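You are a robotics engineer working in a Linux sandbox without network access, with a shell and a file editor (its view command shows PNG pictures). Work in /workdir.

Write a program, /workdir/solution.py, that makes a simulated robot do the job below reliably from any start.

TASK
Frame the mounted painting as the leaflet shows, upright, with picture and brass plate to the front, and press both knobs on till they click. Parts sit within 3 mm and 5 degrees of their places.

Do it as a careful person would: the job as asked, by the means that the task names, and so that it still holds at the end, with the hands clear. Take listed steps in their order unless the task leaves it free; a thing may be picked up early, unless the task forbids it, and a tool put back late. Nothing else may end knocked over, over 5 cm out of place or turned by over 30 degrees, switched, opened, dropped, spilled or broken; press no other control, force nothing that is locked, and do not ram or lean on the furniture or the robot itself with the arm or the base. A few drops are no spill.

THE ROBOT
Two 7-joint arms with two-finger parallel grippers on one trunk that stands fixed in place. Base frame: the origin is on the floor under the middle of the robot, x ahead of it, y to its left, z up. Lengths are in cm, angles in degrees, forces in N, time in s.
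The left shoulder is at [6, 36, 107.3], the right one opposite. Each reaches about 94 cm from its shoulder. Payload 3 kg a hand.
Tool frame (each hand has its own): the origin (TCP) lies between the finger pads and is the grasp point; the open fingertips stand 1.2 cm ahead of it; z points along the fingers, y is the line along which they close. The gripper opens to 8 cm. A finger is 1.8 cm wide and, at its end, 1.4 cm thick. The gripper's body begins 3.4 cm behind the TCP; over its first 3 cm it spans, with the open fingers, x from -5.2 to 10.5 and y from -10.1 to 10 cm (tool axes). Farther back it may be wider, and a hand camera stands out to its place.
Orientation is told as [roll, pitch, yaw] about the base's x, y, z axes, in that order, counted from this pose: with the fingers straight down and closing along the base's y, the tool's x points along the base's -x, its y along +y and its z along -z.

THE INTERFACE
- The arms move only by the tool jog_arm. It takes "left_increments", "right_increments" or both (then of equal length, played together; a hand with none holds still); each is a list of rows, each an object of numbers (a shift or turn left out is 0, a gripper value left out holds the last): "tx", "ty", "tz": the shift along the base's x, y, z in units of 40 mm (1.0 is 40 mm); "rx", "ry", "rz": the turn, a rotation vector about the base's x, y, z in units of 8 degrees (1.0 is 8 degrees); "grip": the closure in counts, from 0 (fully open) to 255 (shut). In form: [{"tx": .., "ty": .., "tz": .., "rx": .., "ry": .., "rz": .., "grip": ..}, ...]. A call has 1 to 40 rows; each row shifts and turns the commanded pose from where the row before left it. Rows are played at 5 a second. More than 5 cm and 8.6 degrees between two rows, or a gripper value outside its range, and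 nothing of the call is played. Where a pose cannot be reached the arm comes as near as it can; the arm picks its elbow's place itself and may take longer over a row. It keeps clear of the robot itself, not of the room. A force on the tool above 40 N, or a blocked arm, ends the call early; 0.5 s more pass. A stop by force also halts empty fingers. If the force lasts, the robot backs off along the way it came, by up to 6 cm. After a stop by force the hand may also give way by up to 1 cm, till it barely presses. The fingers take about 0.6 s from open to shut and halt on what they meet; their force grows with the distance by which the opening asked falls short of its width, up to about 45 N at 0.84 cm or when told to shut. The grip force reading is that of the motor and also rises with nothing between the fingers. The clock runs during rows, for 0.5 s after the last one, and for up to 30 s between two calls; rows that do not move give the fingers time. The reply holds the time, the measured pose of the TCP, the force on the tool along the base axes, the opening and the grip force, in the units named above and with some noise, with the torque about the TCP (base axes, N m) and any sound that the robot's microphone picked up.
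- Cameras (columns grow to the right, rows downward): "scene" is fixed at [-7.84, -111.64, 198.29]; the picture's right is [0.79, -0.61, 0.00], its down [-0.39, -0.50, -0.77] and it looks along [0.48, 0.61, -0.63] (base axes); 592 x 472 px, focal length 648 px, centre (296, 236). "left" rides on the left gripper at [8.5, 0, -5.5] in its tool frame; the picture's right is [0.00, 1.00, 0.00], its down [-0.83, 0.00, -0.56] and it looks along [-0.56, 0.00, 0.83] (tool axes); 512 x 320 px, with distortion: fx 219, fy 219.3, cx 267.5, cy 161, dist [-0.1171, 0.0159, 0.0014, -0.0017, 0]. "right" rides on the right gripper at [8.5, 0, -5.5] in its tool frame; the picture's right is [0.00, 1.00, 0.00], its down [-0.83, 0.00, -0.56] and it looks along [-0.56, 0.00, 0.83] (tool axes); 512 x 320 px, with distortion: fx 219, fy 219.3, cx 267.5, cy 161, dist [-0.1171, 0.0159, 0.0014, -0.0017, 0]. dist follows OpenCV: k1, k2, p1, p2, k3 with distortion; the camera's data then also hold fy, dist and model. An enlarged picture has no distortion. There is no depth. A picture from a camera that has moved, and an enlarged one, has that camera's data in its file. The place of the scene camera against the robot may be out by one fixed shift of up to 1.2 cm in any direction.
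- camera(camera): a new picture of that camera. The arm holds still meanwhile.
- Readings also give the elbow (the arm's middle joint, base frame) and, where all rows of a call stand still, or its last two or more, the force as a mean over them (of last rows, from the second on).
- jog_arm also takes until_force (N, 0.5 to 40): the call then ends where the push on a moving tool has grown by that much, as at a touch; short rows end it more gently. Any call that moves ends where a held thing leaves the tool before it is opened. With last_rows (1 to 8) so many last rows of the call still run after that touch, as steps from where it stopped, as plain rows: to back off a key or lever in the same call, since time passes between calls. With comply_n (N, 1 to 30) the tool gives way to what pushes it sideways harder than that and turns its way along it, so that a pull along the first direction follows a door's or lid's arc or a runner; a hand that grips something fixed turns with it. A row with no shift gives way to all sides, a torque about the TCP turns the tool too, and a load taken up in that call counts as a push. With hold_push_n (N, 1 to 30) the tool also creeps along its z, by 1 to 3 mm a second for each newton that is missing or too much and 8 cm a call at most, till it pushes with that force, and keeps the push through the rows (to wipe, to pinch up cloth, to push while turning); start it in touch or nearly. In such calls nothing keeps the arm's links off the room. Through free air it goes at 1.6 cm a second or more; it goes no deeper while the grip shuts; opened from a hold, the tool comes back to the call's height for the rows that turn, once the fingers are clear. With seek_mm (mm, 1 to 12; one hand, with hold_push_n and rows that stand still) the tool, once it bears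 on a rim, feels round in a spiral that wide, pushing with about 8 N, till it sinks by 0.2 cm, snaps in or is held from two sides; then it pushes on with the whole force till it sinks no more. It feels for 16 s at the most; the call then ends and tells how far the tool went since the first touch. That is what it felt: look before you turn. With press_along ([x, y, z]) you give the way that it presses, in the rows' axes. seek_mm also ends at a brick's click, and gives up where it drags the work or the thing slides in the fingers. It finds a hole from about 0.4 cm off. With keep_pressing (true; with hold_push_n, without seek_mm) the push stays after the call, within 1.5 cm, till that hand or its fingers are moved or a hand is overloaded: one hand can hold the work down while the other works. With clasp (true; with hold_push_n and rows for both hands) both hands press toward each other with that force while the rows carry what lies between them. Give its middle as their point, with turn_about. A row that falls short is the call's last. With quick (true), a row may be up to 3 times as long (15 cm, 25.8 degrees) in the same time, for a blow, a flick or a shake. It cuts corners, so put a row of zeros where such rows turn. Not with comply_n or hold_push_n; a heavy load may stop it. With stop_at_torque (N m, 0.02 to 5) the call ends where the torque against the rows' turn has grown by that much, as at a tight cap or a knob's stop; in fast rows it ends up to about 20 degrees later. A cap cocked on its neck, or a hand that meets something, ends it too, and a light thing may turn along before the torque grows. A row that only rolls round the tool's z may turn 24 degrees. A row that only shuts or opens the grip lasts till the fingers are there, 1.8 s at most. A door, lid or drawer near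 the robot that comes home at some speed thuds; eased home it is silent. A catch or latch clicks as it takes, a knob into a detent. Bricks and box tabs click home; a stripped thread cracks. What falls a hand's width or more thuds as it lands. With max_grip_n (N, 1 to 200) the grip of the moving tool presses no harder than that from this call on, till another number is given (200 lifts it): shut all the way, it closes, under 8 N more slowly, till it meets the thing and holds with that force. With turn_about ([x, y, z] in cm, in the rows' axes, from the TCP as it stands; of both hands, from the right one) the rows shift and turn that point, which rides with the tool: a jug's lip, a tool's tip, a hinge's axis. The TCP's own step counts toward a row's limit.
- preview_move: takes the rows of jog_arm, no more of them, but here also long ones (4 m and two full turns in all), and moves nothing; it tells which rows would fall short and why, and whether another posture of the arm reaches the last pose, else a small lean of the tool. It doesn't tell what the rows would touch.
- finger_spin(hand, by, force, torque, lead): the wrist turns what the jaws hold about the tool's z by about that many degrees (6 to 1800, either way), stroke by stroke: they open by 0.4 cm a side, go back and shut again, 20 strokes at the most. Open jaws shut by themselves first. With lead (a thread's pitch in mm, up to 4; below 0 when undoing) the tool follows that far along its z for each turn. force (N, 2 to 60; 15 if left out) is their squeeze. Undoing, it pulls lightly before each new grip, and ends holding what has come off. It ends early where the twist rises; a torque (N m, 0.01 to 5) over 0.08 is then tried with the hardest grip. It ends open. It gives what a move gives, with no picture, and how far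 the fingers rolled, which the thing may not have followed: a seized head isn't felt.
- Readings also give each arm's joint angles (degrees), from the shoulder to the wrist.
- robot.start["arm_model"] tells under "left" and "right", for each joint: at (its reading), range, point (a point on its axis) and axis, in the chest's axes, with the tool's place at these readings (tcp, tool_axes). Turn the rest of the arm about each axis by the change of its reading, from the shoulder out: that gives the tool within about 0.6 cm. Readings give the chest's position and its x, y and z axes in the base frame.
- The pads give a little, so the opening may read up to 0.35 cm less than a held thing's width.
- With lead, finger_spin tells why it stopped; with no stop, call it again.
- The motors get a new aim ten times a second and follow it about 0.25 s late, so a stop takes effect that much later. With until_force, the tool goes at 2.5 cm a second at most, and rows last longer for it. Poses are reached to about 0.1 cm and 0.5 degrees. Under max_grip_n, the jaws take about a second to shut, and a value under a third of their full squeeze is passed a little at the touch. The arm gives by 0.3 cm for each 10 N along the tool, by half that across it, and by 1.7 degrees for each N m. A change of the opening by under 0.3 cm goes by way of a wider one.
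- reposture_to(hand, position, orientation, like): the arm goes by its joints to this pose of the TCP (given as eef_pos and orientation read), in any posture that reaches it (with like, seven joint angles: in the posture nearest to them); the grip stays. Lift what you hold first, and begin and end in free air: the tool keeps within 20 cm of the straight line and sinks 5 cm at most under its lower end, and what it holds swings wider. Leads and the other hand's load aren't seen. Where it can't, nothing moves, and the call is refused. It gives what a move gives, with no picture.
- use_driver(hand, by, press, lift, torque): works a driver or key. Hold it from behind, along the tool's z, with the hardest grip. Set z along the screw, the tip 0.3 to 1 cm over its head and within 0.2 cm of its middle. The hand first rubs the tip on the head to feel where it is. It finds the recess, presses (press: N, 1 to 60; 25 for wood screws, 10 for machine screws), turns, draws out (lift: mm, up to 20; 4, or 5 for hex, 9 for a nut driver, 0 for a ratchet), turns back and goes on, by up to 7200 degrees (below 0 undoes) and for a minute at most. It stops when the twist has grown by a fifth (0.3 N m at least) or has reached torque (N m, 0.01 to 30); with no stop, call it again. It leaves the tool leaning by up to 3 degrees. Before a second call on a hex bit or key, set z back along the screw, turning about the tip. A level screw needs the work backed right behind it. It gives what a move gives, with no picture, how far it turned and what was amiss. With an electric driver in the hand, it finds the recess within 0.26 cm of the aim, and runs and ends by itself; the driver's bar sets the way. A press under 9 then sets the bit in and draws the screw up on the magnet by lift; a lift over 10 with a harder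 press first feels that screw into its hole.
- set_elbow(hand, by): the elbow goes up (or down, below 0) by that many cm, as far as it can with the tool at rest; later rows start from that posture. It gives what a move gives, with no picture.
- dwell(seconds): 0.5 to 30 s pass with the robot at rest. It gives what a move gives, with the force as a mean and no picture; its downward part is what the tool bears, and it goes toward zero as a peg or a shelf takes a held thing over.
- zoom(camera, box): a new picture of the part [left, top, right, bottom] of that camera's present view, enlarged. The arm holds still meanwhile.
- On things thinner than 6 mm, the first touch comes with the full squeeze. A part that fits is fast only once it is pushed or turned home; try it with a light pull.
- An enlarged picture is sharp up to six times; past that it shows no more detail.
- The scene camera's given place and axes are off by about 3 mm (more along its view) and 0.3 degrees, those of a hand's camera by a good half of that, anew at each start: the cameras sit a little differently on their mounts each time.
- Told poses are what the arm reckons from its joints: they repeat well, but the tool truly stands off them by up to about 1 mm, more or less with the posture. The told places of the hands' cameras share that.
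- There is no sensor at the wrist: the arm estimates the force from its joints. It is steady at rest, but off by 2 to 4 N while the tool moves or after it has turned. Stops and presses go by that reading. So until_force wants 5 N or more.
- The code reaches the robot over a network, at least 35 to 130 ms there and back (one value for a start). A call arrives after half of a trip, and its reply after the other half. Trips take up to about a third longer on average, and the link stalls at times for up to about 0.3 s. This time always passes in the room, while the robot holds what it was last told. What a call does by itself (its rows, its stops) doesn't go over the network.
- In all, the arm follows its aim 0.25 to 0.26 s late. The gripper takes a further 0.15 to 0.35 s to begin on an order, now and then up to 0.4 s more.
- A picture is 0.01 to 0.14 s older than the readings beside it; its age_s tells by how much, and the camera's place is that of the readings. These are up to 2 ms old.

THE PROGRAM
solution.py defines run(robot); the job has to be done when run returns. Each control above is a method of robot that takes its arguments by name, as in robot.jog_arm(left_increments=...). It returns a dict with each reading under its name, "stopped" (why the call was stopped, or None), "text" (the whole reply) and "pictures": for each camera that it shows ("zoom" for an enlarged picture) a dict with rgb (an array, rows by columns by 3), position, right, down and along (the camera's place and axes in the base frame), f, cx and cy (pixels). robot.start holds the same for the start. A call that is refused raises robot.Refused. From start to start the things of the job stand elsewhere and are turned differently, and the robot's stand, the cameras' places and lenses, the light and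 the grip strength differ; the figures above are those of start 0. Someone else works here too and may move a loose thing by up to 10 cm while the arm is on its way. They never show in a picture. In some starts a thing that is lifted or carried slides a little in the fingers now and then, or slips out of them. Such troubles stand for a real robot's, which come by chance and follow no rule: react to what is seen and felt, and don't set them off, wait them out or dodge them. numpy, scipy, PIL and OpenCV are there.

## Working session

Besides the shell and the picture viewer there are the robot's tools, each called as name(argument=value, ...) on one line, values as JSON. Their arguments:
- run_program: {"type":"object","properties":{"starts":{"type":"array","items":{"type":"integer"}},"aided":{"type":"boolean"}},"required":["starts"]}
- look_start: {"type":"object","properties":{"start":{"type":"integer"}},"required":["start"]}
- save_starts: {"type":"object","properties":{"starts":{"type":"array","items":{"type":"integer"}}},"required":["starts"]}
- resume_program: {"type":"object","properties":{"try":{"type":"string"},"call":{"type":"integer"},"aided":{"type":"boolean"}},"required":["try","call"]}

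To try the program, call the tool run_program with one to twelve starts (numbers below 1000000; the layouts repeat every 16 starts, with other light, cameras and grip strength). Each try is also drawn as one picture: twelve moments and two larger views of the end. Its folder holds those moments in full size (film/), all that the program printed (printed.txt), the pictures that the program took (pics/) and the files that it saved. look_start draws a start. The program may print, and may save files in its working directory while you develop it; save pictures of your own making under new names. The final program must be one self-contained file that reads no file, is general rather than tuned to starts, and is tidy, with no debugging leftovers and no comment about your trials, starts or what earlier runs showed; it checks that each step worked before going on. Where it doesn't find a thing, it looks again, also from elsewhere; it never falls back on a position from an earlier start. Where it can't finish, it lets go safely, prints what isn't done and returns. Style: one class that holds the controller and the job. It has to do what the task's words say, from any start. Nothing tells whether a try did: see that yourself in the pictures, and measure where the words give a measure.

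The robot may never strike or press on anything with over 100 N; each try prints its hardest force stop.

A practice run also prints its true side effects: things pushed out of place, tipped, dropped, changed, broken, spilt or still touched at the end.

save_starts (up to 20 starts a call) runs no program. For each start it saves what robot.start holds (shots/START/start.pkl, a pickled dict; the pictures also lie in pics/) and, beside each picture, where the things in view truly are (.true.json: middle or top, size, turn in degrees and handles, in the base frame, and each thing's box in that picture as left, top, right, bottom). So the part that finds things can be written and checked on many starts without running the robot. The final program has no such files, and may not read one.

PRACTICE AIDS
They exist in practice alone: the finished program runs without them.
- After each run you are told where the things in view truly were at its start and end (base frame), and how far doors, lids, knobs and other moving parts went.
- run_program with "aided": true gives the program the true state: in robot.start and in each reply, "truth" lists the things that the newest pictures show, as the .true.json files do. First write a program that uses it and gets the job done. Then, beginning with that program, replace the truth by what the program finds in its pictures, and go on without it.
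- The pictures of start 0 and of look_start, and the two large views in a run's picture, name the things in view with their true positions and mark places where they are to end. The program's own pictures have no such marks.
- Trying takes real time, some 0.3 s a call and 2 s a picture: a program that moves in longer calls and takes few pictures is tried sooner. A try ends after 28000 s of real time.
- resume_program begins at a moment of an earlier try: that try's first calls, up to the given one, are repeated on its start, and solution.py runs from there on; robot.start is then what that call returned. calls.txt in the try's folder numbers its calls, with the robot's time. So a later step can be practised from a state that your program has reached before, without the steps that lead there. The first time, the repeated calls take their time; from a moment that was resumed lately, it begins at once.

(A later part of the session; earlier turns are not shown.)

run_program(starts=[67,86,88,90,91,92,93,94,95,96,97,98])

```text
start 67: the program ran to its end; ended at 1018 s after 665 calls; force stops 0; side effects: none; picture: runs/029_start67/film.png
truly, at the start (base frame, cm): frame plinth middle [81.8, -17.7, 76.2], turned -105.0 degrees; grooved post middle [70.9, 2.6, 76.6], turned -87.0 degrees; grooved post middle [76.2, -32.9, 76.6], turned -91.0 degrees; clear pane middle [65.6, -41.2, 84.5], turned -128.0 degrees; window mount middle [75.7, 13.2, 84.5], turned -84.0 degrees; mounted painting middle [84.7, -45.2, 84.5], turned -120.0 degrees; backing board middle [88.5, 6.1, 84.5], turned -76.0 degrees; top rail middle [63.8, -17.1, 75.7], turned -94.0 degrees; brass knob middle [70.5, -14.0, 76.1], turned -78.0 degrees; brass knob middle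 [72.0, -24.3, 76.1], turned -93.0 degrees; slotted block middle [65.7, -41.2, 76.3], turned -128.0 degrees; slotted block middle [75.6, 13.2, 76.3], turned -84.0 degrees; slotted block middle [84.6, -45.1, 76.3], turned -120.0 degrees
truly, at the end (base frame, cm): frame plinth middle [65.0, -5.9, 76.2], turned -90.0 degrees; grooved post middle [65.1, 1.0, 86.6], turned -91.0 degrees; grooved post middle [65.0, -12.8, 86.6], turned 90.0 degrees; clear pane middle [64.0, -5.9, 86.3], turned -90.0 degrees; window mount middle [64.8, -5.9, 86.3], turned -90.0 degrees; mounted painting middle [65.4, -5.9, 86.3], turned -90.0 degrees; backing board middle [66.0, -5.9, 86.3], turned -90.0 degrees; top rail middle [65.0, -5.9, 96.0], turned -90.0 degrees; brass knob middle [65.0, -12.8, 97.8], turned 14.0 degrees; brass knob middle [65.1, 1.0, 97.8], turned 17.0 degrees
The painting is framed.
[75 144s] TROUBLE the rail slipped out of the right hand ['set_down', 'travel', '<genexpr>', 'swing', 'check_loads']
[179 312s] TROUBLE something lies where nothing was ['place_plinth', 'park', 'park']
[263 455s]    m0263_032_post_best 0.69 [ 1.53 -0.   -0.68  0.   -5.12  0.  ] NOTE slid
[331 558s]    m0331_046_post_best 0.64 [ 3.19 -0.   -0.69 -0.   12.04  0.  ] NOTE slid
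 undone [] []

start 86: the program ran to its end; ended at 875 s after 593 calls; force stops 0; side effects: none; picture: runs/029_start86/film.png
truly, at the start (base frame, cm): frame plinth middle [80.7, -16.3, 76.2], turned -78.0 degrees; grooved post middle [75.9, -0.7, 76.6], turned -90.0 degrees; grooved post middle [73.9, -36.0, 76.6], turned -91.0 degrees; clear pane middle [78.0, -54.2, 84.5], turned -77.0 degrees; window mount middle [65.7, 9.5, 84.5], turned -118.0 degrees; mounted painting middle [95.5, -34.2, 84.5], turned -121.0 degrees; backing board middle [84.7, 6.9, 84.5], turned -104.0 degrees; top rail middle [62.0, -13.3, 75.7], turned -70.0 degrees; brass knob middle [71.2, -7.5, 76.1], turned -76.0 degrees; brass knob middle [70.7, -18.7, 76.1], turned -87.0 degrees; slotted block middle [65.5, 9.6, 76.3], turned -118.0 degrees; slotted block middle [84.6, 6.9, 76.3], turned -104.0 degrees
truly, at the end (base frame, cm): frame plinth middle [64.9, -9.3, 76.2], turned -94.0 degrees; grooved post middle [64.4, -16.2, 86.6], turned 86.0 degrees; grooved post middle [65.4, -2.4, 86.6], turned -94.0 degrees; clear pane middle [63.9, -9.2, 86.3], turned -94.0 degrees; window mount middle [64.5, -9.3, 86.3], turned -94.0 degrees; mounted painting middle [65.2, -9.3, 86.3], turned -94.0 degrees; backing board middle [65.9, -9.3, 86.3], turned -94.0 degrees; top rail middle [64.9, -9.3, 96.0], turned -94.0 degrees; brass knob middle [65.4, -2.3, 97.8], turned -51.0 degrees; brass knob middle [64.4, -16.2, 97.8], turned -139.0 degrees
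The painting is framed.
 undone [] []

start 88: the program ran to its end; ended at 988 s after 640 calls; force stops 0; side effects: none; picture: runs/029_start88/film.png
truly, at the start (base frame, cm): frame plinth middle [79.6, -14.7, 76.2], turned -106.0 degrees; grooved post middle [77.2, -0.6, 76.6], turned -89.0 degrees; grooved post middle [70.0, -30.9, 76.6], turned -87.0 degrees; clear pane middle [65.1, -42.4, 84.5], turned -126.0 degrees; window mount middle [66.5, 22.0, 84.5], turned -88.0 degrees; mounted painting middle [82.5, -43.1, 84.5], turned -92.0 degrees; backing board middle [84.8, 8.9, 84.5], turned -66.0 degrees; top rail middle [60.1, -17.3, 75.7], turned -92.0 degrees; brass knob middle [67.9, -8.2, 76.1], turned -119.0 degrees; brass knob middle [68.1, -15.3, 76.1], turned -82.0 degrees; slotted block middle [66.4, 22.0, 76.3], turned -88.0 degrees; slotted block middle [65.3, -42.4, 76.3], turned -126.0 degrees; slotted block middle [84.7, 8.8, 76.3], turned -66.0 degrees
truly, at the end (base frame, cm): frame plinth middle [65.1, -6.5, 76.2], turned -91.0 degrees; grooved post middle [65.2, 0.5, 86.6], turned -91.0 degrees; grooved post middle [65.0, -13.4, 86.6], turned 89.0 degrees; clear pane middle [64.2, -6.4, 86.3], turned -91.0 degrees; window mount middle [64.8, -6.4, 86.3], turned -91.0 degrees; mounted painting middle [65.4, -6.4, 86.3], turned -91.0 degrees; backing board middle [66.1, -6.5, 86.3], turned -91.0 degrees; top rail middle [65.1, -6.4, 96.0], turned -91.0 degrees; brass knob middle [65.2, 0.5, 97.8], turned 133.0 degrees; brass knob middle [65.0, -13.4, 97.8], turned -80.0 degrees
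The painting is framed.
[113 202s] TROUBLE the knob doesn't lie as it seemed to ['park', 'park', 'pick', 'grip', 'grip']
[234 408s]    m0234_031_post_best 0.57 [ 1.57 -0.   -0.    0.   12.18  0.  ] NOTE slid
[305 516s]    m0305_045_post_best 0.64 [ 2.33 -0.   -0.63 -0.    6.21  0.  ] NOTE slid
[360 591s]    m0360_054_board_best 1.0 [ 0.1   0.03  1.2  -0.03  0.21 -0.  ] NOTE slid
 undone [] []

start 90: the program ran to its end; ended at 1098 s after 719 calls; force stops 0; side effects: none; picture: runs/029_start90/film.png
truly, at the start (base frame, cm): frame plinth middle [79.0, -18.9, 76.2], turned -83.0 degrees; grooved post middle [72.3, -1.0, 76.6], turned -108.0 degrees; grooved post middle [76.8, -32.8, 76.6], turned -89.0 degrees; clear pane middle [80.0, -55.6, 84.5], turned -81.0 degrees; window mount middle [67.6, 11.1, 84.5], turned -64.0 degrees; mounted painting middle [86.2, -41.9, 84.5], turned -109.0 degrees; backing board middle [91.1, 5.6, 84.5], turned -119.0 degrees; top rail middle [59.8, -15.9, 75.7], turned -95.0 degrees; brass knob middle [69.9, -8.6, 76.1], turned -89.0 degrees; brass knob middle [68.1, -24.8, 76.1], turned -78.0 degrees; slotted block middle [67.4, 11.0, 76.3], turned -64.0 degrees
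truly, at the end (base frame, cm): frame plinth middle [64.4, -7.2, 76.2], turned -90.0 degrees; grooved post middle [64.4, -14.1, 86.6], turned 90.0 degrees; grooved post middle [64.3, -0.3, 86.6], turned -89.0 degrees; clear pane middle [63.4, -7.2, 86.3], turned -90.0 degrees; window mount middle [64.0, -7.2, 86.3], turned -90.0 degrees; mounted painting middle [64.7, -7.2, 86.3], turned -90.0 degrees; backing board middle [65.3, -7.2, 86.3], turned -90.0 degrees; top rail middle [64.4, -7.2, 96.0], turned -90.0 degrees; brass knob middle [64.3, -0.3, 97.8], turned 6.0 degrees; brass knob middle [64.4, -14.1, 97.8], turned -43.0 degrees
The painting is framed.
[169 289s] TROUBLE the post slipped out of the right hand ['meet', 'travel', '<genexpr>', 'swing', 'check_loads']
[211 366s] TROUBLE the post slipped out of the right hand ['present', 'fetch', 'pick', 'glide', 'check_loads']
[321 553s]    m0321_050_post_best 0.71 [ 3.42 -0.   -1.03 -0.    2.19  0.  ] NOTE slid
[639 982s] TROUBLE the knob is not where it was ['grip', 'grip', 'refind', 'hush', 'refind']
 undone [] []

start 91: the program ran to its end; ended at 927 s after 623 calls; force stops 0; side effects: none; picture: runs/029_start91/film.png
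truly, at the start (base frame, cm): frame plinth middle [78.0, -14.3, 76.2], turned -94.0 degrees; grooved post middle [75.9, -0.7, 76.6], turned -90.0 degrees; grooved post middle [69.2, -33.6, 76.6], turned -89.0 degrees; clear pane middle [68.8, -49.5, 84.5], turned -111.0 degrees; window mount middle [74.1, 17.2, 84.5], turned -104.0 degrees; mounted painting middle [88.2, -43.5, 84.5], turned -80.0 degrees; backing board middle [87.6, 6.6, 84.5], turned -74.0 degrees; top rail middle [62.8, -15.3, 75.7], turned -98.0 degrees; brass knob middle [69.7, -8.6, 76.1], turned -77.0 degrees; brass knob middle [68.7, -17.1, 76.1], turned -101.0 degrees; slotted block middle [74.0, 17.2, 76.3], turned -104.0 degrees; slotted block middle [69.0, -49.5, 76.3], turned -111.0 degrees; slotted block middle [87.5, 6.6, 76.3], turned -74.0 degrees
truly, at the end (base frame, cm): frame plinth middle [64.2, -6.2, 76.2], turned -92.0 degrees; grooved post middle [64.5, 0.8, 86.6], turned -92.0 degrees; grooved post middle [64.1, -13.1, 86.6], turned 88.0 degrees; clear pane middle [63.3, -6.1, 86.3], turned -92.0 degrees; window mount middle [64.0, -6.1, 86.3], turned -92.0 degrees; mounted painting middle [64.6, -6.1, 86.3], turned -92.0 degrees; backing board middle [65.3, -6.2, 86.3], turned -92.0 degrees; top rail middle [64.3, -6.2, 96.0], turned -91.0 degrees; brass knob middle [64.5, 0.8, 97.8], turned 4.0 degrees; brass knob middle [64.1, -13.1, 97.8], turned -164.0 degrees
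The painting is framed.
[76 144s] TROUBLE the rail is not where it was ['grip', 'grip', 'refind', 'hush', 'refind']
[221 378s]    m0221_029_post_best 0.81 [ 0.06 -0.    1.02 -0.    5.07 -0.  ] NOTE slid
 undone [] []

start 92: the program ran to its end; ended at 1038 s after 635 calls; force stops 0; side effects: none; picture: runs/029_start92/film.png
truly, at the start (base frame, cm): frame plinth middle [79.6, -15.2, 76.2], turned -99.0 degrees; grooved post middle [68.3, 1.8, 76.6], turned -75.0 degrees; grooved post middle [69.4, -29.8, 76.6], turned -91.0 degrees; clear pane middle [68.1, -43.0, 84.5], turned -116.0 degrees; window mount middle [78.0, 17.4, 84.5], turned -81.0 degrees; mounted painting middle [85.7, -42.2, 84.5], turned -72.0 degrees; backing board middle [90.2, 9.2, 84.5], turned -73.0 degrees; top rail middle [60.6, -12.9, 75.7], turned -90.0 degrees; brass knob middle [66.8, -9.2, 76.1], turned -91.0 degrees; brass knob middle [70.8, -11.4, 76.1], turned -83.0 degrees; slotted block middle [68.3, -43.1, 76.3], turned -116.0 degrees; slotted block middle [77.8, 17.3, 76.3], turned -81.0 degrees; slotted block middle [85.6, -42.2, 76.3], turned -72.0 degrees
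truly, at the end (base frame, cm): frame plinth middle [64.3, -5.9, 76.2], turned -90.0 degrees; grooved post middle [64.3, 1.0, 86.6], turned -90.0 degrees; grooved post middle [64.3, -12.9, 86.6], turned 90.0 degrees; clear pane middle [63.3, -5.9, 86.3], turned -90.0 degrees; window mount middle [64.0, -5.9, 86.3], turned -90.0 degrees; mounted painting middle [64.6, -5.9, 86.3], turned -90.0 degrees; backing board middle [65.3, -5.9, 86.3], turned -90.0 degrees; top rail middle [64.3, -6.0, 96.0], turned -90.0 degrees; brass knob middle [64.3, 1.0, 97.8], turned -161.0 degrees; brass knob middle [64.3, -12.9, 97.8], turned -105.0 degrees
The painting is framed.
[384 655s] TROUBLE the mount is not where it was ['grip', 'grip', 'refind', 'hush', 'refind']
 undone [] []

start 93: the program ran to its end; ended at 980 s after 636 calls; force stops 0; side effects: none; picture: runs/029_start93/film.png
truly, at the start (base frame, cm): frame plinth middle [82.6, -18.5, 76.2], turned -87.0 degrees; grooved post middle [67.8, 0.1, 76.6], turned -88.0 degrees; grooved post middle [75.9, -32.7, 76.6], turned -90.0 degrees; clear pane middle [76.5, -42.7, 84.5], turned -69.0 degrees; window mount middle [71.0, 17.9, 84.5], turned -128.0 degrees; mounted painting middle [87.4, -41.6, 84.5], turned -112.0 degrees; backing board middle [83.7, 10.2, 84.5], turned -88.0 degrees; top rail middle [61.7, -17.3, 75.7], turned -104.0 degrees; brass knob middle [72.3, -10.8, 76.1], turned -98.0 degrees; brass knob middle [70.9, -24.9, 76.1], turned -121.0 degrees; slotted block middle [70.9, 18.0, 76.3], turned -128.0 degrees; slotted block middle [83.5, 10.2, 76.3], turned -88.0 degrees
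truly, at the end (base frame, cm): frame plinth middle [64.3, -6.0, 76.2], turned -91.0 degrees; grooved post middle [64.4, 0.9, 86.6], turned -91.0 degrees; grooved post middle [64.2, -12.9, 86.6], turned 89.0 degrees; clear pane middle [63.3, -6.0, 86.3], turned -91.0 degrees; window mount middle [64.0, -6.0, 86.3], turned -91.0 degrees; mounted painting middle [64.6, -6.0, 86.3], turned -91.0 degrees; backing board middle [65.3, -6.0, 86.3], turned -91.0 degrees; top rail middle [64.3, -6.0, 96.0], turned -90.0 degrees; brass knob middle [64.4, 0.9, 97.8], turned -71.0 degrees; brass knob middle [64.2, -12.9, 97.8], turned -150.0 degrees
The painting is framed.
[141 248s] TROUBLE the fingers missed the knob ['park', 'park', 'pick', 'grip', 'grip']
[235 411s]    m0235_032_post_best 0.69 [ 1.61 -0.   -0.6  -0.    6.9   0.  ] NOTE slid
[286 488s]    m0286_042_post_best 0.58 [ -0.3    0.    -5.45   0.   -12.44  -0.  ] NOTE slid
 undone [] []

start 94: the program ran to its end; ended at 1126 s after 729 calls; force stops 0; side effects: none; picture: runs/029_start94/film.png
truly, at the start (base frame, cm): frame plinth middle [83.1, -14.8, 76.2], turned -107.0 degrees; grooved post middle [74.9, -0.7, 76.6], turned -90.0 degrees; grooved post middle [71.5, -32.1, 76.6], turned -104.0 degrees; clear pane middle [70.2, -43.4, 84.5], turned -60.0 degrees; window mount middle [70.4, 11.2, 84.5], turned -68.0 degrees; mounted painting middle [94.5, -41.1, 84.5], turned -85.0 degrees; backing board middle [83.4, 6.7, 84.5], turned -66.0 degrees; top rail middle [60.6, -17.0, 75.7], turned -84.0 degrees; brass knob middle [66.3, -10.8, 76.1], turned -87.0 degrees; brass knob middle [69.8, -23.6, 76.1], turned -58.0 degrees; slotted block middle [70.2, 11.1, 76.3], turned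 -68.0 degrees; slotted block middle [70.4, -43.3, 76.3], turned -60.0 degrees; slotted block middle [83.3, 6.7, 76.3], turned -66.0 degrees
truly, at the end (base frame, cm): frame plinth middle [64.6, -6.3, 76.2], turned -93.0 degrees; grooved post middle [65.1, 0.7, 86.6], turned -93.0 degrees; grooved post middle [64.2, -13.2, 86.6], turned 87.0 degrees; clear pane middle [63.6, -6.2, 86.3], turned -93.0 degrees; window mount middle [64.3, -6.2, 86.3], turned -93.0 degrees; mounted painting middle [65.0, -6.3, 86.3], turned -93.0 degrees; backing board middle [65.6, -6.3, 86.3], turned -93.0 degrees; top rail middle [64.6, -6.3, 96.0], turned -94.0 degrees; brass knob middle [65.1, 0.7, 97.8], turned -156.0 degrees; brass knob middle [64.2, -13.2, 97.8], turned -60.0 degrees
The painting is framed.
[131 239s] TROUBLE the knob slipped out of the left hand ['park', 'park', 'set_down', 'glide', 'check_loads']
[335 569s]    m0335_046_post_best 0.63 [-3.42  0.   -0.44  0.   -6.36  0.  ] NOTE slid
[671 1043s]    m0671_127_knob_best 0.94 [-2.96 -0.01 -1.08  0.   15.24  0.  ] NOTE slid
[676 1048s]    m0676_129_knob_best 1.0 [  3.2   -0.     0.92  -0.   -17.08  -0.  ] NOTE slid
 undone [] []

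start 95: the program ran to its end; ended at 948 s after 626 calls; force stops 0; side effects: none; picture: runs/029_start95/film.png
truly, at the start (base frame, cm): frame plinth middle [77.2, -16.1, 76.2], turned -86.0 degrees; grooved post middle [74.2, 3.5, 76.6], turned -87.0 degrees; grooved post middle [68.7, -31.6, 76.6], turned -89.0 degrees; clear pane middle [72.9, -51.6, 84.5], turned -101.0 degrees; window mount middle [73.7, 16.2, 84.5], turned -55.0 degrees; mounted painting middle [83.5, -44.6, 84.5], turned -115.0 degrees; backing board middle [92.3, 8.6, 84.5], turned -80.0 degrees; top rail middle [61.0, -16.4, 75.7], turned -97.0 degrees; brass knob middle [69.1, -9.5, 76.1], turned -71.0 degrees; brass knob middle [68.3, -17.9, 76.1], turned -85.0 degrees; slotted block middle [73.5, 16.1, 76.3], turned -55.0 degrees; slotted block middle [73.0, -51.6, 76.3], turned -101.0 degrees; slotted block middle [83.3, -44.6, 76.3], turned -115.0 degrees
truly, at the end (base frame, cm): frame plinth middle [64.5, -6.2, 76.2], turned -90.0 degrees; grooved post middle [64.6, 0.8, 86.6], turned -90.0 degrees; grooved post middle [64.5, -13.1, 86.6], turned 89.0 degrees; clear pane middle [63.5, -6.2, 86.3], turned -90.0 degrees; window mount middle [64.2, -6.1, 86.3], turned 90.0 degrees; mounted painting middle [64.9, -6.2, 86.3], turned -90.0 degrees; backing board middle [65.5, -6.2, 86.3], turned -91.0 degrees; top rail middle [64.5, -6.1, 96.0], turned -90.0 degrees; brass knob middle [64.5, -13.1, 97.8], turned -150.0 degrees; brass knob middle [64.6, 0.8, 97.8], turned -55.0 degrees
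The painting is framed.
[379 588s] TROUBLE the mount is not where it was ['grip', 'grip', 'refind', 'hush', 'refind']
 undone [] []

start 96: the program ran to its end; ended at 958 s after 629 calls; force stops 0; side effects: none; picture: runs/029_start96/film.png
truly, at the start (base frame, cm): frame plinth middle [83.1, -18.1, 76.2], turned -72.0 degrees; grooved post middle [82.2, -0.5, 76.6], turned -97.0 degrees; grooved post middle [75.9, -32.7, 76.6], turned -90.0 degrees; clear pane middle [68.7, -47.7, 84.5], turned -103.0 degrees; window mount middle [74.9, 18.5, 84.5], turned -85.0 degrees; mounted painting middle [84.6, -40.3, 84.5], turned -90.0 degrees; backing board middle [89.9, 10.3, 84.5], turned -100.0 degrees; top rail middle [61.5, -14.6, 75.7], turned -101.0 degrees; brass knob middle [68.2, -11.0, 76.1], turned -82.0 degrees; brass knob middle [72.3, -21.7, 76.1], turned -74.0 degrees; slotted block middle [74.7, 18.5, 76.3], turned -85.0 degrees; slotted block middle [68.9, -47.7, 76.3], turned -103.0 degrees; slotted block middle [84.4, -40.3, 76.3], turned -90.0 degrees; slotted block middle [89.8, 10.3, 76.3], turned -100.0 degrees
truly, at the end (base frame, cm): frame plinth middle [65.2, -6.8, 76.2], turned -89.0 degrees; grooved post middle [65.1, 0.1, 86.6], turned -89.0 degrees; grooved post middle [65.4, -13.7, 86.6], turned 92.0 degrees; clear pane middle [64.3, -6.8, 86.3], turned -89.0 degrees; window mount middle [64.9, -6.8, 86.3], turned -89.0 degrees; mounted painting middle [65.6, -6.8, 86.3], turned -89.0 degrees; backing board middle [66.2, -6.8, 86.3], turned -89.0 degrees; top rail middle [65.2, -6.8, 96.0], turned -89.0 degrees; brass knob middle [65.4, -13.7, 97.8], turned -169.0 degrees; brass knob middle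 [65.1, 0.1, 97.8], turned -44.0 degrees
The painting is framed.
[189 325s]    m0189_029_post_best 0.62 [ 1.47  0.   -1.01 -0.    8.43 -0.  ] NOTE slid
 undone [] []

start 97: the program ran to its end; ended at 1099 s after 693 calls; force stops 0; side effects: none; picture: runs/029_start97/film.png
truly, at the start (base frame, cm): frame plinth middle [77.9, -19.0, 76.2], turned -92.0 degrees; grooved post middle [70.6, 2.7, 76.6], turned -117.0 degrees; grooved post middle [71.7, -36.6, 76.6], turned -98.0 degrees; clear pane middle [76.4, -55.0, 84.5], turned -93.0 degrees; window mount middle [72.0, 16.9, 84.5], turned -65.0 degrees; mounted painting middle [91.5, -26.3, 84.5], turned -99.0 degrees; backing board middle [86.8, 10.1, 84.5], turned -97.0 degrees; top rail middle [62.9, -14.8, 75.7], turned -94.0 degrees; brass knob middle [68.3, -11.7, 76.1], turned -103.0 degrees; brass knob middle [69.9, -17.0, 76.1], turned -98.0 degrees; slotted block middle [71.8, 16.8, 76.3], turned -65.0 degrees; slotted block middle [76.6, -55.0, 76.3], turned -93.0 degrees
truly, at the end (base frame, cm): frame plinth middle [64.1, -6.2, 76.2], turned -90.0 degrees; grooved post middle [64.0, -13.1, 86.6], turned 90.0 degrees; grooved post middle [64.1, 0.7, 86.6], turned -91.0 degrees; clear pane middle [63.1, -6.2, 86.3], turned -91.0 degrees; window mount middle [63.8, -6.2, 86.3], turned -91.0 degrees; mounted painting middle [64.5, -6.2, 86.3], turned -90.0 degrees; backing board middle [65.0, -6.2, 86.3], turned -91.0 degrees; top rail middle [64.1, -6.2, 96.0], turned -90.0 degrees; brass knob middle [64.0, -13.1, 97.8], turned -114.0 degrees; brass knob middle [64.1, 0.7, 97.8], turned -71.0 degrees
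The painting is framed.
[75 145s] TROUBLE the rail slipped out of the right hand ['park', 'park', 'pick', 'glide', 'check_loads']
[118 218s] TROUBLE the rail slipped out of the right hand ['park', 'park', 'pick', 'glide', 'check_loads']
 undone [] []

start 98: the program ran to its end; ended at 970 s after 616 calls; force stops 0; side effects: none; picture: runs/029_start98/film.png
truly, at the start (base frame, cm): frame plinth middle [80.0, -16.7, 76.2], turned -103.0 degrees; grooved post middle [76.3, -1.7, 76.6], turned -88.0 degrees; grooved post middle [77.9, -33.1, 76.6], turned -97.0 degrees; clear pane middle [67.9, -46.3, 84.5], turned -112.0 degrees; window mount middle [67.1, 13.9, 84.5], turned -93.0 degrees; mounted painting middle [84.1, -45.2, 84.5], turned -67.0 degrees; backing board middle [87.5, 6.7, 84.5], turned -96.0 degrees; top rail middle [60.4, -17.6, 75.7], turned -104.0 degrees; brass knob middle [70.6, -6.9, 76.1], turned -87.0 degrees; brass knob middle [67.7, -12.8, 76.1], turned -61.0 degrees; slotted block middle [68.1, -46.3, 76.3], turned -112.0 degrees; slotted block middle [66.9, 13.9, 76.3], turned -93.0 degrees; slotted block middle [84.0, -45.3, 76.3], turned -67.0 degrees
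truly, at the end (base frame, cm): frame plinth middle [65.4, -6.5, 76.2], turned -90.0 degrees; grooved post middle [65.5, -13.4, 86.6], turned 90.0 degrees; grooved post middle [65.4, 0.4, 86.6], turned -90.0 degrees; clear pane middle [64.4, -6.5, 86.3], turned -90.0 degrees; window mount middle [65.1, -6.5, 86.3], turned -90.0 degrees; mounted painting middle [65.8, -6.5, 86.3], turned -89.0 degrees; backing board middle [66.4, -6.5, 86.3], turned -89.0 degrees; top rail middle [65.4, -6.5, 96.0], turned -90.0 degrees; brass knob middle [65.4, 0.4, 97.8], turned -175.0 degrees; brass knob middle [65.5, -13.4, 97.8], turned -81.0 degrees
The painting is framed.
[236 415s] NOTE ['heard: thud']
[237 416s] TROUBLE the post slipped out of the right hand ['meet', 'travel', '<genexpr>', 'swing', 'check_loads']
 undone [] []
```

```bash
cd /workdir/dev; ./lg 029 95 300 470 200 | grep -i "mount\|SURVEY\|slid" | grep -v "fit m" | cut -c1-200 | head -30; grep SURVEY ../runs/029_start95/log.txt | cut -c1-420; ./lg 029 94 655 700 170 | grep -v settled | head -40
```

```text
[371 577s] === install mount
[371 577s] grip mount left (0, 0) [ 0. 0. 15.55] 1.1
[379 588s] m0379_074_mount_refind 0.0 [-0. 0. 0. 0. -0. -0.] up 1.0
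[379 588s] TROUBLE the mount is not where it was ['grip', 'grip', 'refind', 'hush', 'refind']
[405 627s] SURVEY 15 [('leaflet', [104.8, -20.7, 88.2]), ('plinth', [64.6, -6.2, 76.1]), ('block', [91.1, 8.4, 76.3]), ('block', [83.3, -44.6, 76.3]), ('pane', [73.0, -51.6, 84.5]), ('rail', [60.2, -4
[405 627s] === install mount
[405 627s] grip mount left (0, 0) [ 0. 0. 15.55] 1.0
[410 639s] m0410_075_mount_refind 0.97 [-0.14 -0.04 -0. -0.03 -0.01 0.13] up 1.0
[413 644s] m0413_076_mount_still 1.0 106 [-0.02 0.01 0. -0.03 -0. -0.01]
[414 645s] hold left mount at [-0. -0.01 15.54] z [-0. 0. -1.] w 0.13 tool [73.39 16.19 91.13] q [ -0. 39. 22. 88. -18. 57. -148.]
[428 674s] m0428_077_mount_best 1.06 [ 0.13 -0. -0.03 -0. -0.11 0. ] 
[433 679s] m0433_079_mount_best 1.07 [ 0.01 -0. 0.11 0.01 0. -0. ] 
[446 693s] m0446_081_mount_best 1.07 [ 0.03 0.01 0.06 -0.01 -0.02 0. ] 
[446 693s] TAP mount left [0. 0.] in depth 0.81 foot [0. 0.1] [-0.15 0.37 -0.23]
[452 703s] m0452_086_mount_best 1.01 [ 0.04 0.04 0.09 -0.06 0.13 0.03] 
[452 703s] seat mount [1.01 0.09]
[25 36s] SURVEY 15 [('leaflet', [104.7, -20.6, 88.2]), ('plinth', [77.3, -16.1, 76.2]), ('pane', [72.9, -51.6, 84.5]), ('mount', [73.6, 16.3, 84.5]), ('board', [92.4, 8.7, 84.5]), ('painting', [83.6, -44.7, 84.5]), ('rail', [60.9, -16.4, 75.7]), ('post', [68.5, -31.7, 76.6]), ('post', [74.0, 3.6, 76.6]), ('knob', [69.1, -9.4, 76.1]), ('knob', [68.4, -18.0, 76.1])]
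[405 627s] SURVEY 15 [('leaflet', [104.8, -20.7, 88.2]), ('plinth', [64.6, -6.2, 76.1]), ('block', [91.1, 8.4, 76.3]), ('block', [83.3, -44.6, 76.3]), ('pane', [73.0, -51.6, 84.5]), ('rail', [60.2, -46.0, 75.7]), ('knob', [68.1, -38.0, 76.1]), ('knob', [66.0, -46.2, 76.1]), ('mount', [73.5, 16.5, 84.5])]
[655 1020s] jog right {'uf': 9} [68.07, -61.96, 76.54] F [-0.4, -0.3, 0.6] w 4.2 []
[656 1020s] m0656_124_knob_still 0.92 59 [ 0.05 -0. 0. 0. 0. 0.92]
[657 1022s] hold right knob at [-0.01 -0. 1.5 ] z [ 0.01 0. -1. ] w 2.0 tool [ 68.06 -61.96 76.5 ] q [-14. 47. -10. 96. 12. 37. -29.]
[667 1039s] m0667_125_knob_best 0.97 [-0.3 -0. 0.32 -0. 3.02 0. ] 
[667 1039s] fit m0667_126_knob [('knob', 0.94, 36, ([-0.32, 0.02, 0.34, -0.17, -2.63, -0.01])), ('plinth', 0.87, 361, ([0.06, 0.02, 0.01, 0.01, 0.15, 0.38]))] [([-0.13, 0
[669 1043s] jog right {'uf': 8} [64.29, -13.1, 99.76] F [1.0, 1.0, 0.5] w 2.0 []
[671 1043s] m0671_127_knob_best 0.94 [-2.96 -0.01 -1.08 0. 15.24 0. ] NOTE slid
[671 1043s] fit m0671_128_knob [('knob', 0.94, 16, ([ 0.18, -0.02, -0.13, 0.11, 1.89, -0.01])), ('plinth', 0.77, 365, ([ 0.06, 0.02, -0.02, 0.04, 0.03, 0.34]))] [([-0.08,
[674 1048s] jog right {'uf': 8} [61.23, -12.88, 97.89] F [-0.7, 0.8, 3.1] w 2.0 []
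[676 1048s] m0676_129_knob_best 1.0 [ 3.2 -0. 0.92 -0. -17.08 -0. ] NOTE slid
[676 1048s] fit m0676_130_knob [('knob', 0.96, 28, ([-0.01, -0. , 0. , -0. , -0. , 0. ])), ('plinth', 0.49, 145, ([ 0.09, -0.06, 0.05, -0.01, 0.01, -0.23]))] [([0., 0., 0
[678 1053s] jog right {'uf': 8} [64.49, -13.14, 99.68] F [-0.4, -0.4, -0.1] w 2.0 []
[680 1053s] m0680_131_knob_best 0.91 [-0. -0. -0.01 0. -0.41 -0. ] 
[680 1053s] fit m0680_132_knob [('knob', 0.93, 30, ([ 0.02, -0. , -0.02, 0.01, 0.18, -0. ])), ('plinth', 0.8, 358, ([-0.08, 0.04, -0.01, 0.03, 0.02, 0.35]))] [([-0.08, -0
[683 1058s] jog right {'uf': 6} [64.41, -13.09, 99.09] F [0.4, -0.5, 0.2] w 2.0 ['stopped in row 8 (right hand): TOUCH
[683 1058s] TAP knob right [0. 0.] OUT depth -0.06 foot [0. 0.01] [-0.23 -0.01 -0.04]
[688 1064s] jog right {'uf': 6} [64.44, -13.02, 99.09] F [-0.1, -0.5, 0.3] w 2.0 ['stopped in row 8 (right hand): TOUCH
[688 1064s] TAP knob right [-0.03 0.03] OUT depth -0.06 foot [0.03 0.08] [-0.23 -0.01 -0.04]
[692 1070s] jog right {'uf': 6} [64.47, -13.16, 99.1] F [-0.8, 0.1, 0.4] w 2.0 ['stopped in row 10 (right hand): TOUCH
[692 1070s] TAP knob right [ 0.01 -0.06] OUT depth -0.07 foot [ 0.07 -0.04] [ 0.26 -0.14 -0.03]
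```

```bash
cd /workdir/runs/029_start94; python3 -c "
import cv2,numpy as np,glob
L=[cv2.imread(x) for x in ['m0671_127_knob_best.jpg','m0676_129_knob_best.jpg']]
print([x.shape for x in L])
cv2.imwrite('/tmp/a.png',np.vstack(L))"
```

```text
[(320, 1024, 3), (320, 1024, 3)]
```

View /tmp/a.png

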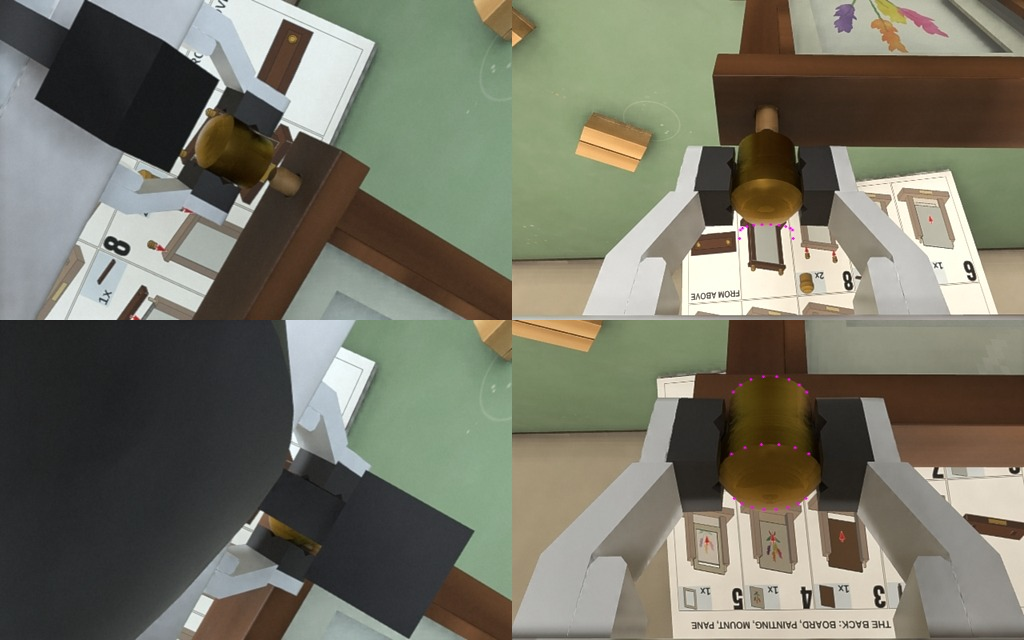

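```bash
cd /workdir/dev; ls; cat build.sh; wc -l geo.py ctl.py; grep -n "    def \|^def \|^class " ctl.py
```

```text
base0.py
build.sh
ctl.py
ctl_v1.py
ctl_v2.py
ctl_v3.py
ctl_v4.py
ctl_v5.py
ctl_v6.py
ctl_v7.py
ctl_v8.py
ctl_v9.py
dbg.py
dbg_v5.py
dbg_v6.py
e1.py
e2.py
e3.py
e4.py
e_survey.py
ed.py
ex.py
fake.py
fg.py
first.py
fl.py
geo.py
geo_v2.py
geo_v3.py
geo_v4.py
geo_v5.py
geo_v6.py
geo_v7.py
geo_v8.py
geo_v9.py
grv.py
k.py
k10.py
k11.py
k2.py
k3.py
k4.py
k5.py
k6.py
k7.py
k8.py
k9.py
lay0.pkl
lay1.pkl
lay10.pkl
lay11.pkl
lay12.pkl
lay13.pkl
lay14.pkl
lay15.pkl
lay2.pkl
lay3.pkl
lay4.pkl
lay5.pkl
lay6.pkl
lay7.pkl
lay8.pkl
lay9.pkl
lg
mf.py
ov.py
p1.py
see1.py
see2.py
sv.py
t1.py
tl.py
tl2.py
why.py
why2.py
cd /workdir/dev; cat geo.py ctl.py $1 $2 > ../solution.py; python3 -m py_compile ../solution.py
   622 geo.py
  1624 ctl.py
  2246 total
5:def top_grasp(height, yaw, lean=0.0):
10:def seating_grasps(kind):
23:def leaning_grasps(kind):
33:def side_grasps(kind):
49:def knob_grasps(knob, yaws, ways):
55:def tumbling_grasps(knob):
62:def rescuing_grasps(knob):
72:def knob_attitudes(pose, grasp):
79:def approaches(kind):
88:def sliding_way(start, end):
98:def grasp_width(kind, grasp):
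102:def pinched(kind, grasp):
110:def leaving_room(kind, grasps, others):
112:    def hand(grasp):
138:class Framer:
141:    def __init__(self, robot):
155:    def send(self, control, **arguments):
165:    def tool(self, hand):
168:    def angles(self, hand):
171:    def opening(self, hand):
174:    def load(self, hand):
177:    def held(self):
180:    def all_of(self, *kinds):
183:    def but(self, group):
187:    def plinth(self):
191:    def frame(self):
194:    def hand_boxes(self, hand, opening=None, loaded=True):
200:    def whole_arm(self, hand, angles=None, opening=None):
205:    def obstacles(self, hand, ignore=(), other_arm=True):
210:    def check_loads(self):
220:    def plans(self, hand, routes, carried, obstacles, penalty=0.0, margin=0.15, most=120):
242:    def follow(self, hand, routes, index, carried, obstacles, penalty, margin):
267:    def joint_path(self, hand, goal, berth):
273:        def room(angles):
282:        def advance(a, b):
290:        def grow(tree, target):
322:    def travel(self, hand, goal):
330:    def swing(self, hand, start, end):
349:    def glide(self, hand, *poses, step=2.0, hold=0, **options):
366:    def nudge(self, hand, offset, **options):
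369:    def set_opening(self, hand, width):
373:    def settle(self, hand, goal, tip, tolerance=0.03):
384:    def rest(self, hand):
390:    def look_at(self, hand, points, toward, reach, spread=20.0, subject=(), extra=()):
421:    def photo(self, hand, points=None, border=1.0):
440:    def measure(self, views, bodies, view_slack=0.0, **options):
443:    def group_of(self, part):
449:    def body(self, part):
456:    def misfit(self, group, views):
477:    def match(self, part, views, reach=1.5, swing=9):
485:    def match_propped(self, bar, views):
497:    def ground(self, points):
508:    def match_knob(self, knob, views, reach):
524:    def refind(self, part, views, reach=1.5):
532:    def examine(self, part):
545:    def match_sides(self, bar, views):
558:    def still_there(self, part, hand):
565:    def calibrate(self, hand):
580:    def best_fit(self, part, views, motions, frame, slack, count=8):
590:    def inspect_load(self, part, views, reach=2.7):
606:    def ribbing(self, post, hand):
621:    def find_grooves(self, post, hand):
628:    def close_on(self, hand, part, grasp):
634:    def take_hold(self, hand, part):
639:    def pick_route(self, hand, part, grasp, twist, tilt):
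661:    def pick_plan(self, part, choices, extra=(), ignore=()):
680:    def make_way(self, part, choices, waiting=()):
696:    def grip(self, part, plan):
732:    def pick(self, part, plan):
737:    def let_go(self, hand, spare=1.6, back=5.0):
744:    def hand_over(self, part, grasps):
784:    def taking_plans(self, part, poses, grasps, opening, extra=(), penalty=0.0):
791:    def meet(self, part, grasps):
820:    def free_grasps(self, part):
828:    def frame_room(self):
832:    def slide_aside(self, sheet, keep_clear):
854:    def free_places(self, part, attitude, keep_clear):
873:    def parking_plan(self, part, hand, grasp, keep_clear):
894:    def carrying_plans(self, part, keep_clear):
904:    def park(self, part, keep_clear=(), waiting=()):
931:    def set_down(self, part, plan, leeway):
946:    def lay_down(self, part):
953:    def workplace(self):
963:    def place_plinth(self):
981:    def turn_frame_away(self, part):
999:    def slide_frame(self, place, group):
1027:    def drag(self, part, place, tips, opening):
1064:    def seats(self, part):
1077:    def stroke(part, grasp):
1084:    def seating_plans(self, part, hand, grasps):
1102:    def fetch(self, part):
1129:    def sight(self, part, seat, reach=2.7):
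1148:    def wedged(self, views, limit=0.33):
1158:    def present(self, part):
1180:    def height_over(self, part, seat):
1183:    def over(self, part, seat, height, aside=(0.0, 0.0), tilt=0.0):
1189:    def depth(self, part, seat):
1195:    def close_in(self, part, seat):
1211:    def try_entry(self, part, seat, aside):
1230:    def start_in(self, part, seat):
1241:    def push_home(self, part, seat):
1261:    def install(self, part):
1278:    def confirm(self, part, hand):
1293:    def check_seat(self, part, hands):
1302:    def press(self, part):
1327:    def undone(self):
1331:    def take_stock(self):
1350:    def work(self):
1363:    def look_over(self):
1376:    def attempt(self, step, *arguments):
1386:    def run(self):
1400:    def report(self, trouble):
1403:    def mask(self, view, what="table"):
1415:    def shares(self, views, what, pose, points):
1424:    def colour_share(self, views, what, points):
1429:    def map_table(self, views):
1446:    def unexplained(self, views, plan, covered, known):
1454:    def clutter(self, views, border=0.5, height=4.5):
1464:    def locate(self, part, views, plan, covered, propped=False):
1485:    def knob_spots(self, views, plan, covered):
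1508:    def find_one(self, kinds, views, plan, covered):
1526:    def name_sheet(self, pose, views):
1528:        def both_sides(what, points):
1536:    def stock_blocks(self, views):
1553:    def read_table(self, views):
1579:    def loose(self):
1584:    def survey(self):
1594:    def survey_views(self, spread=0):
1623:def run(robot):
```

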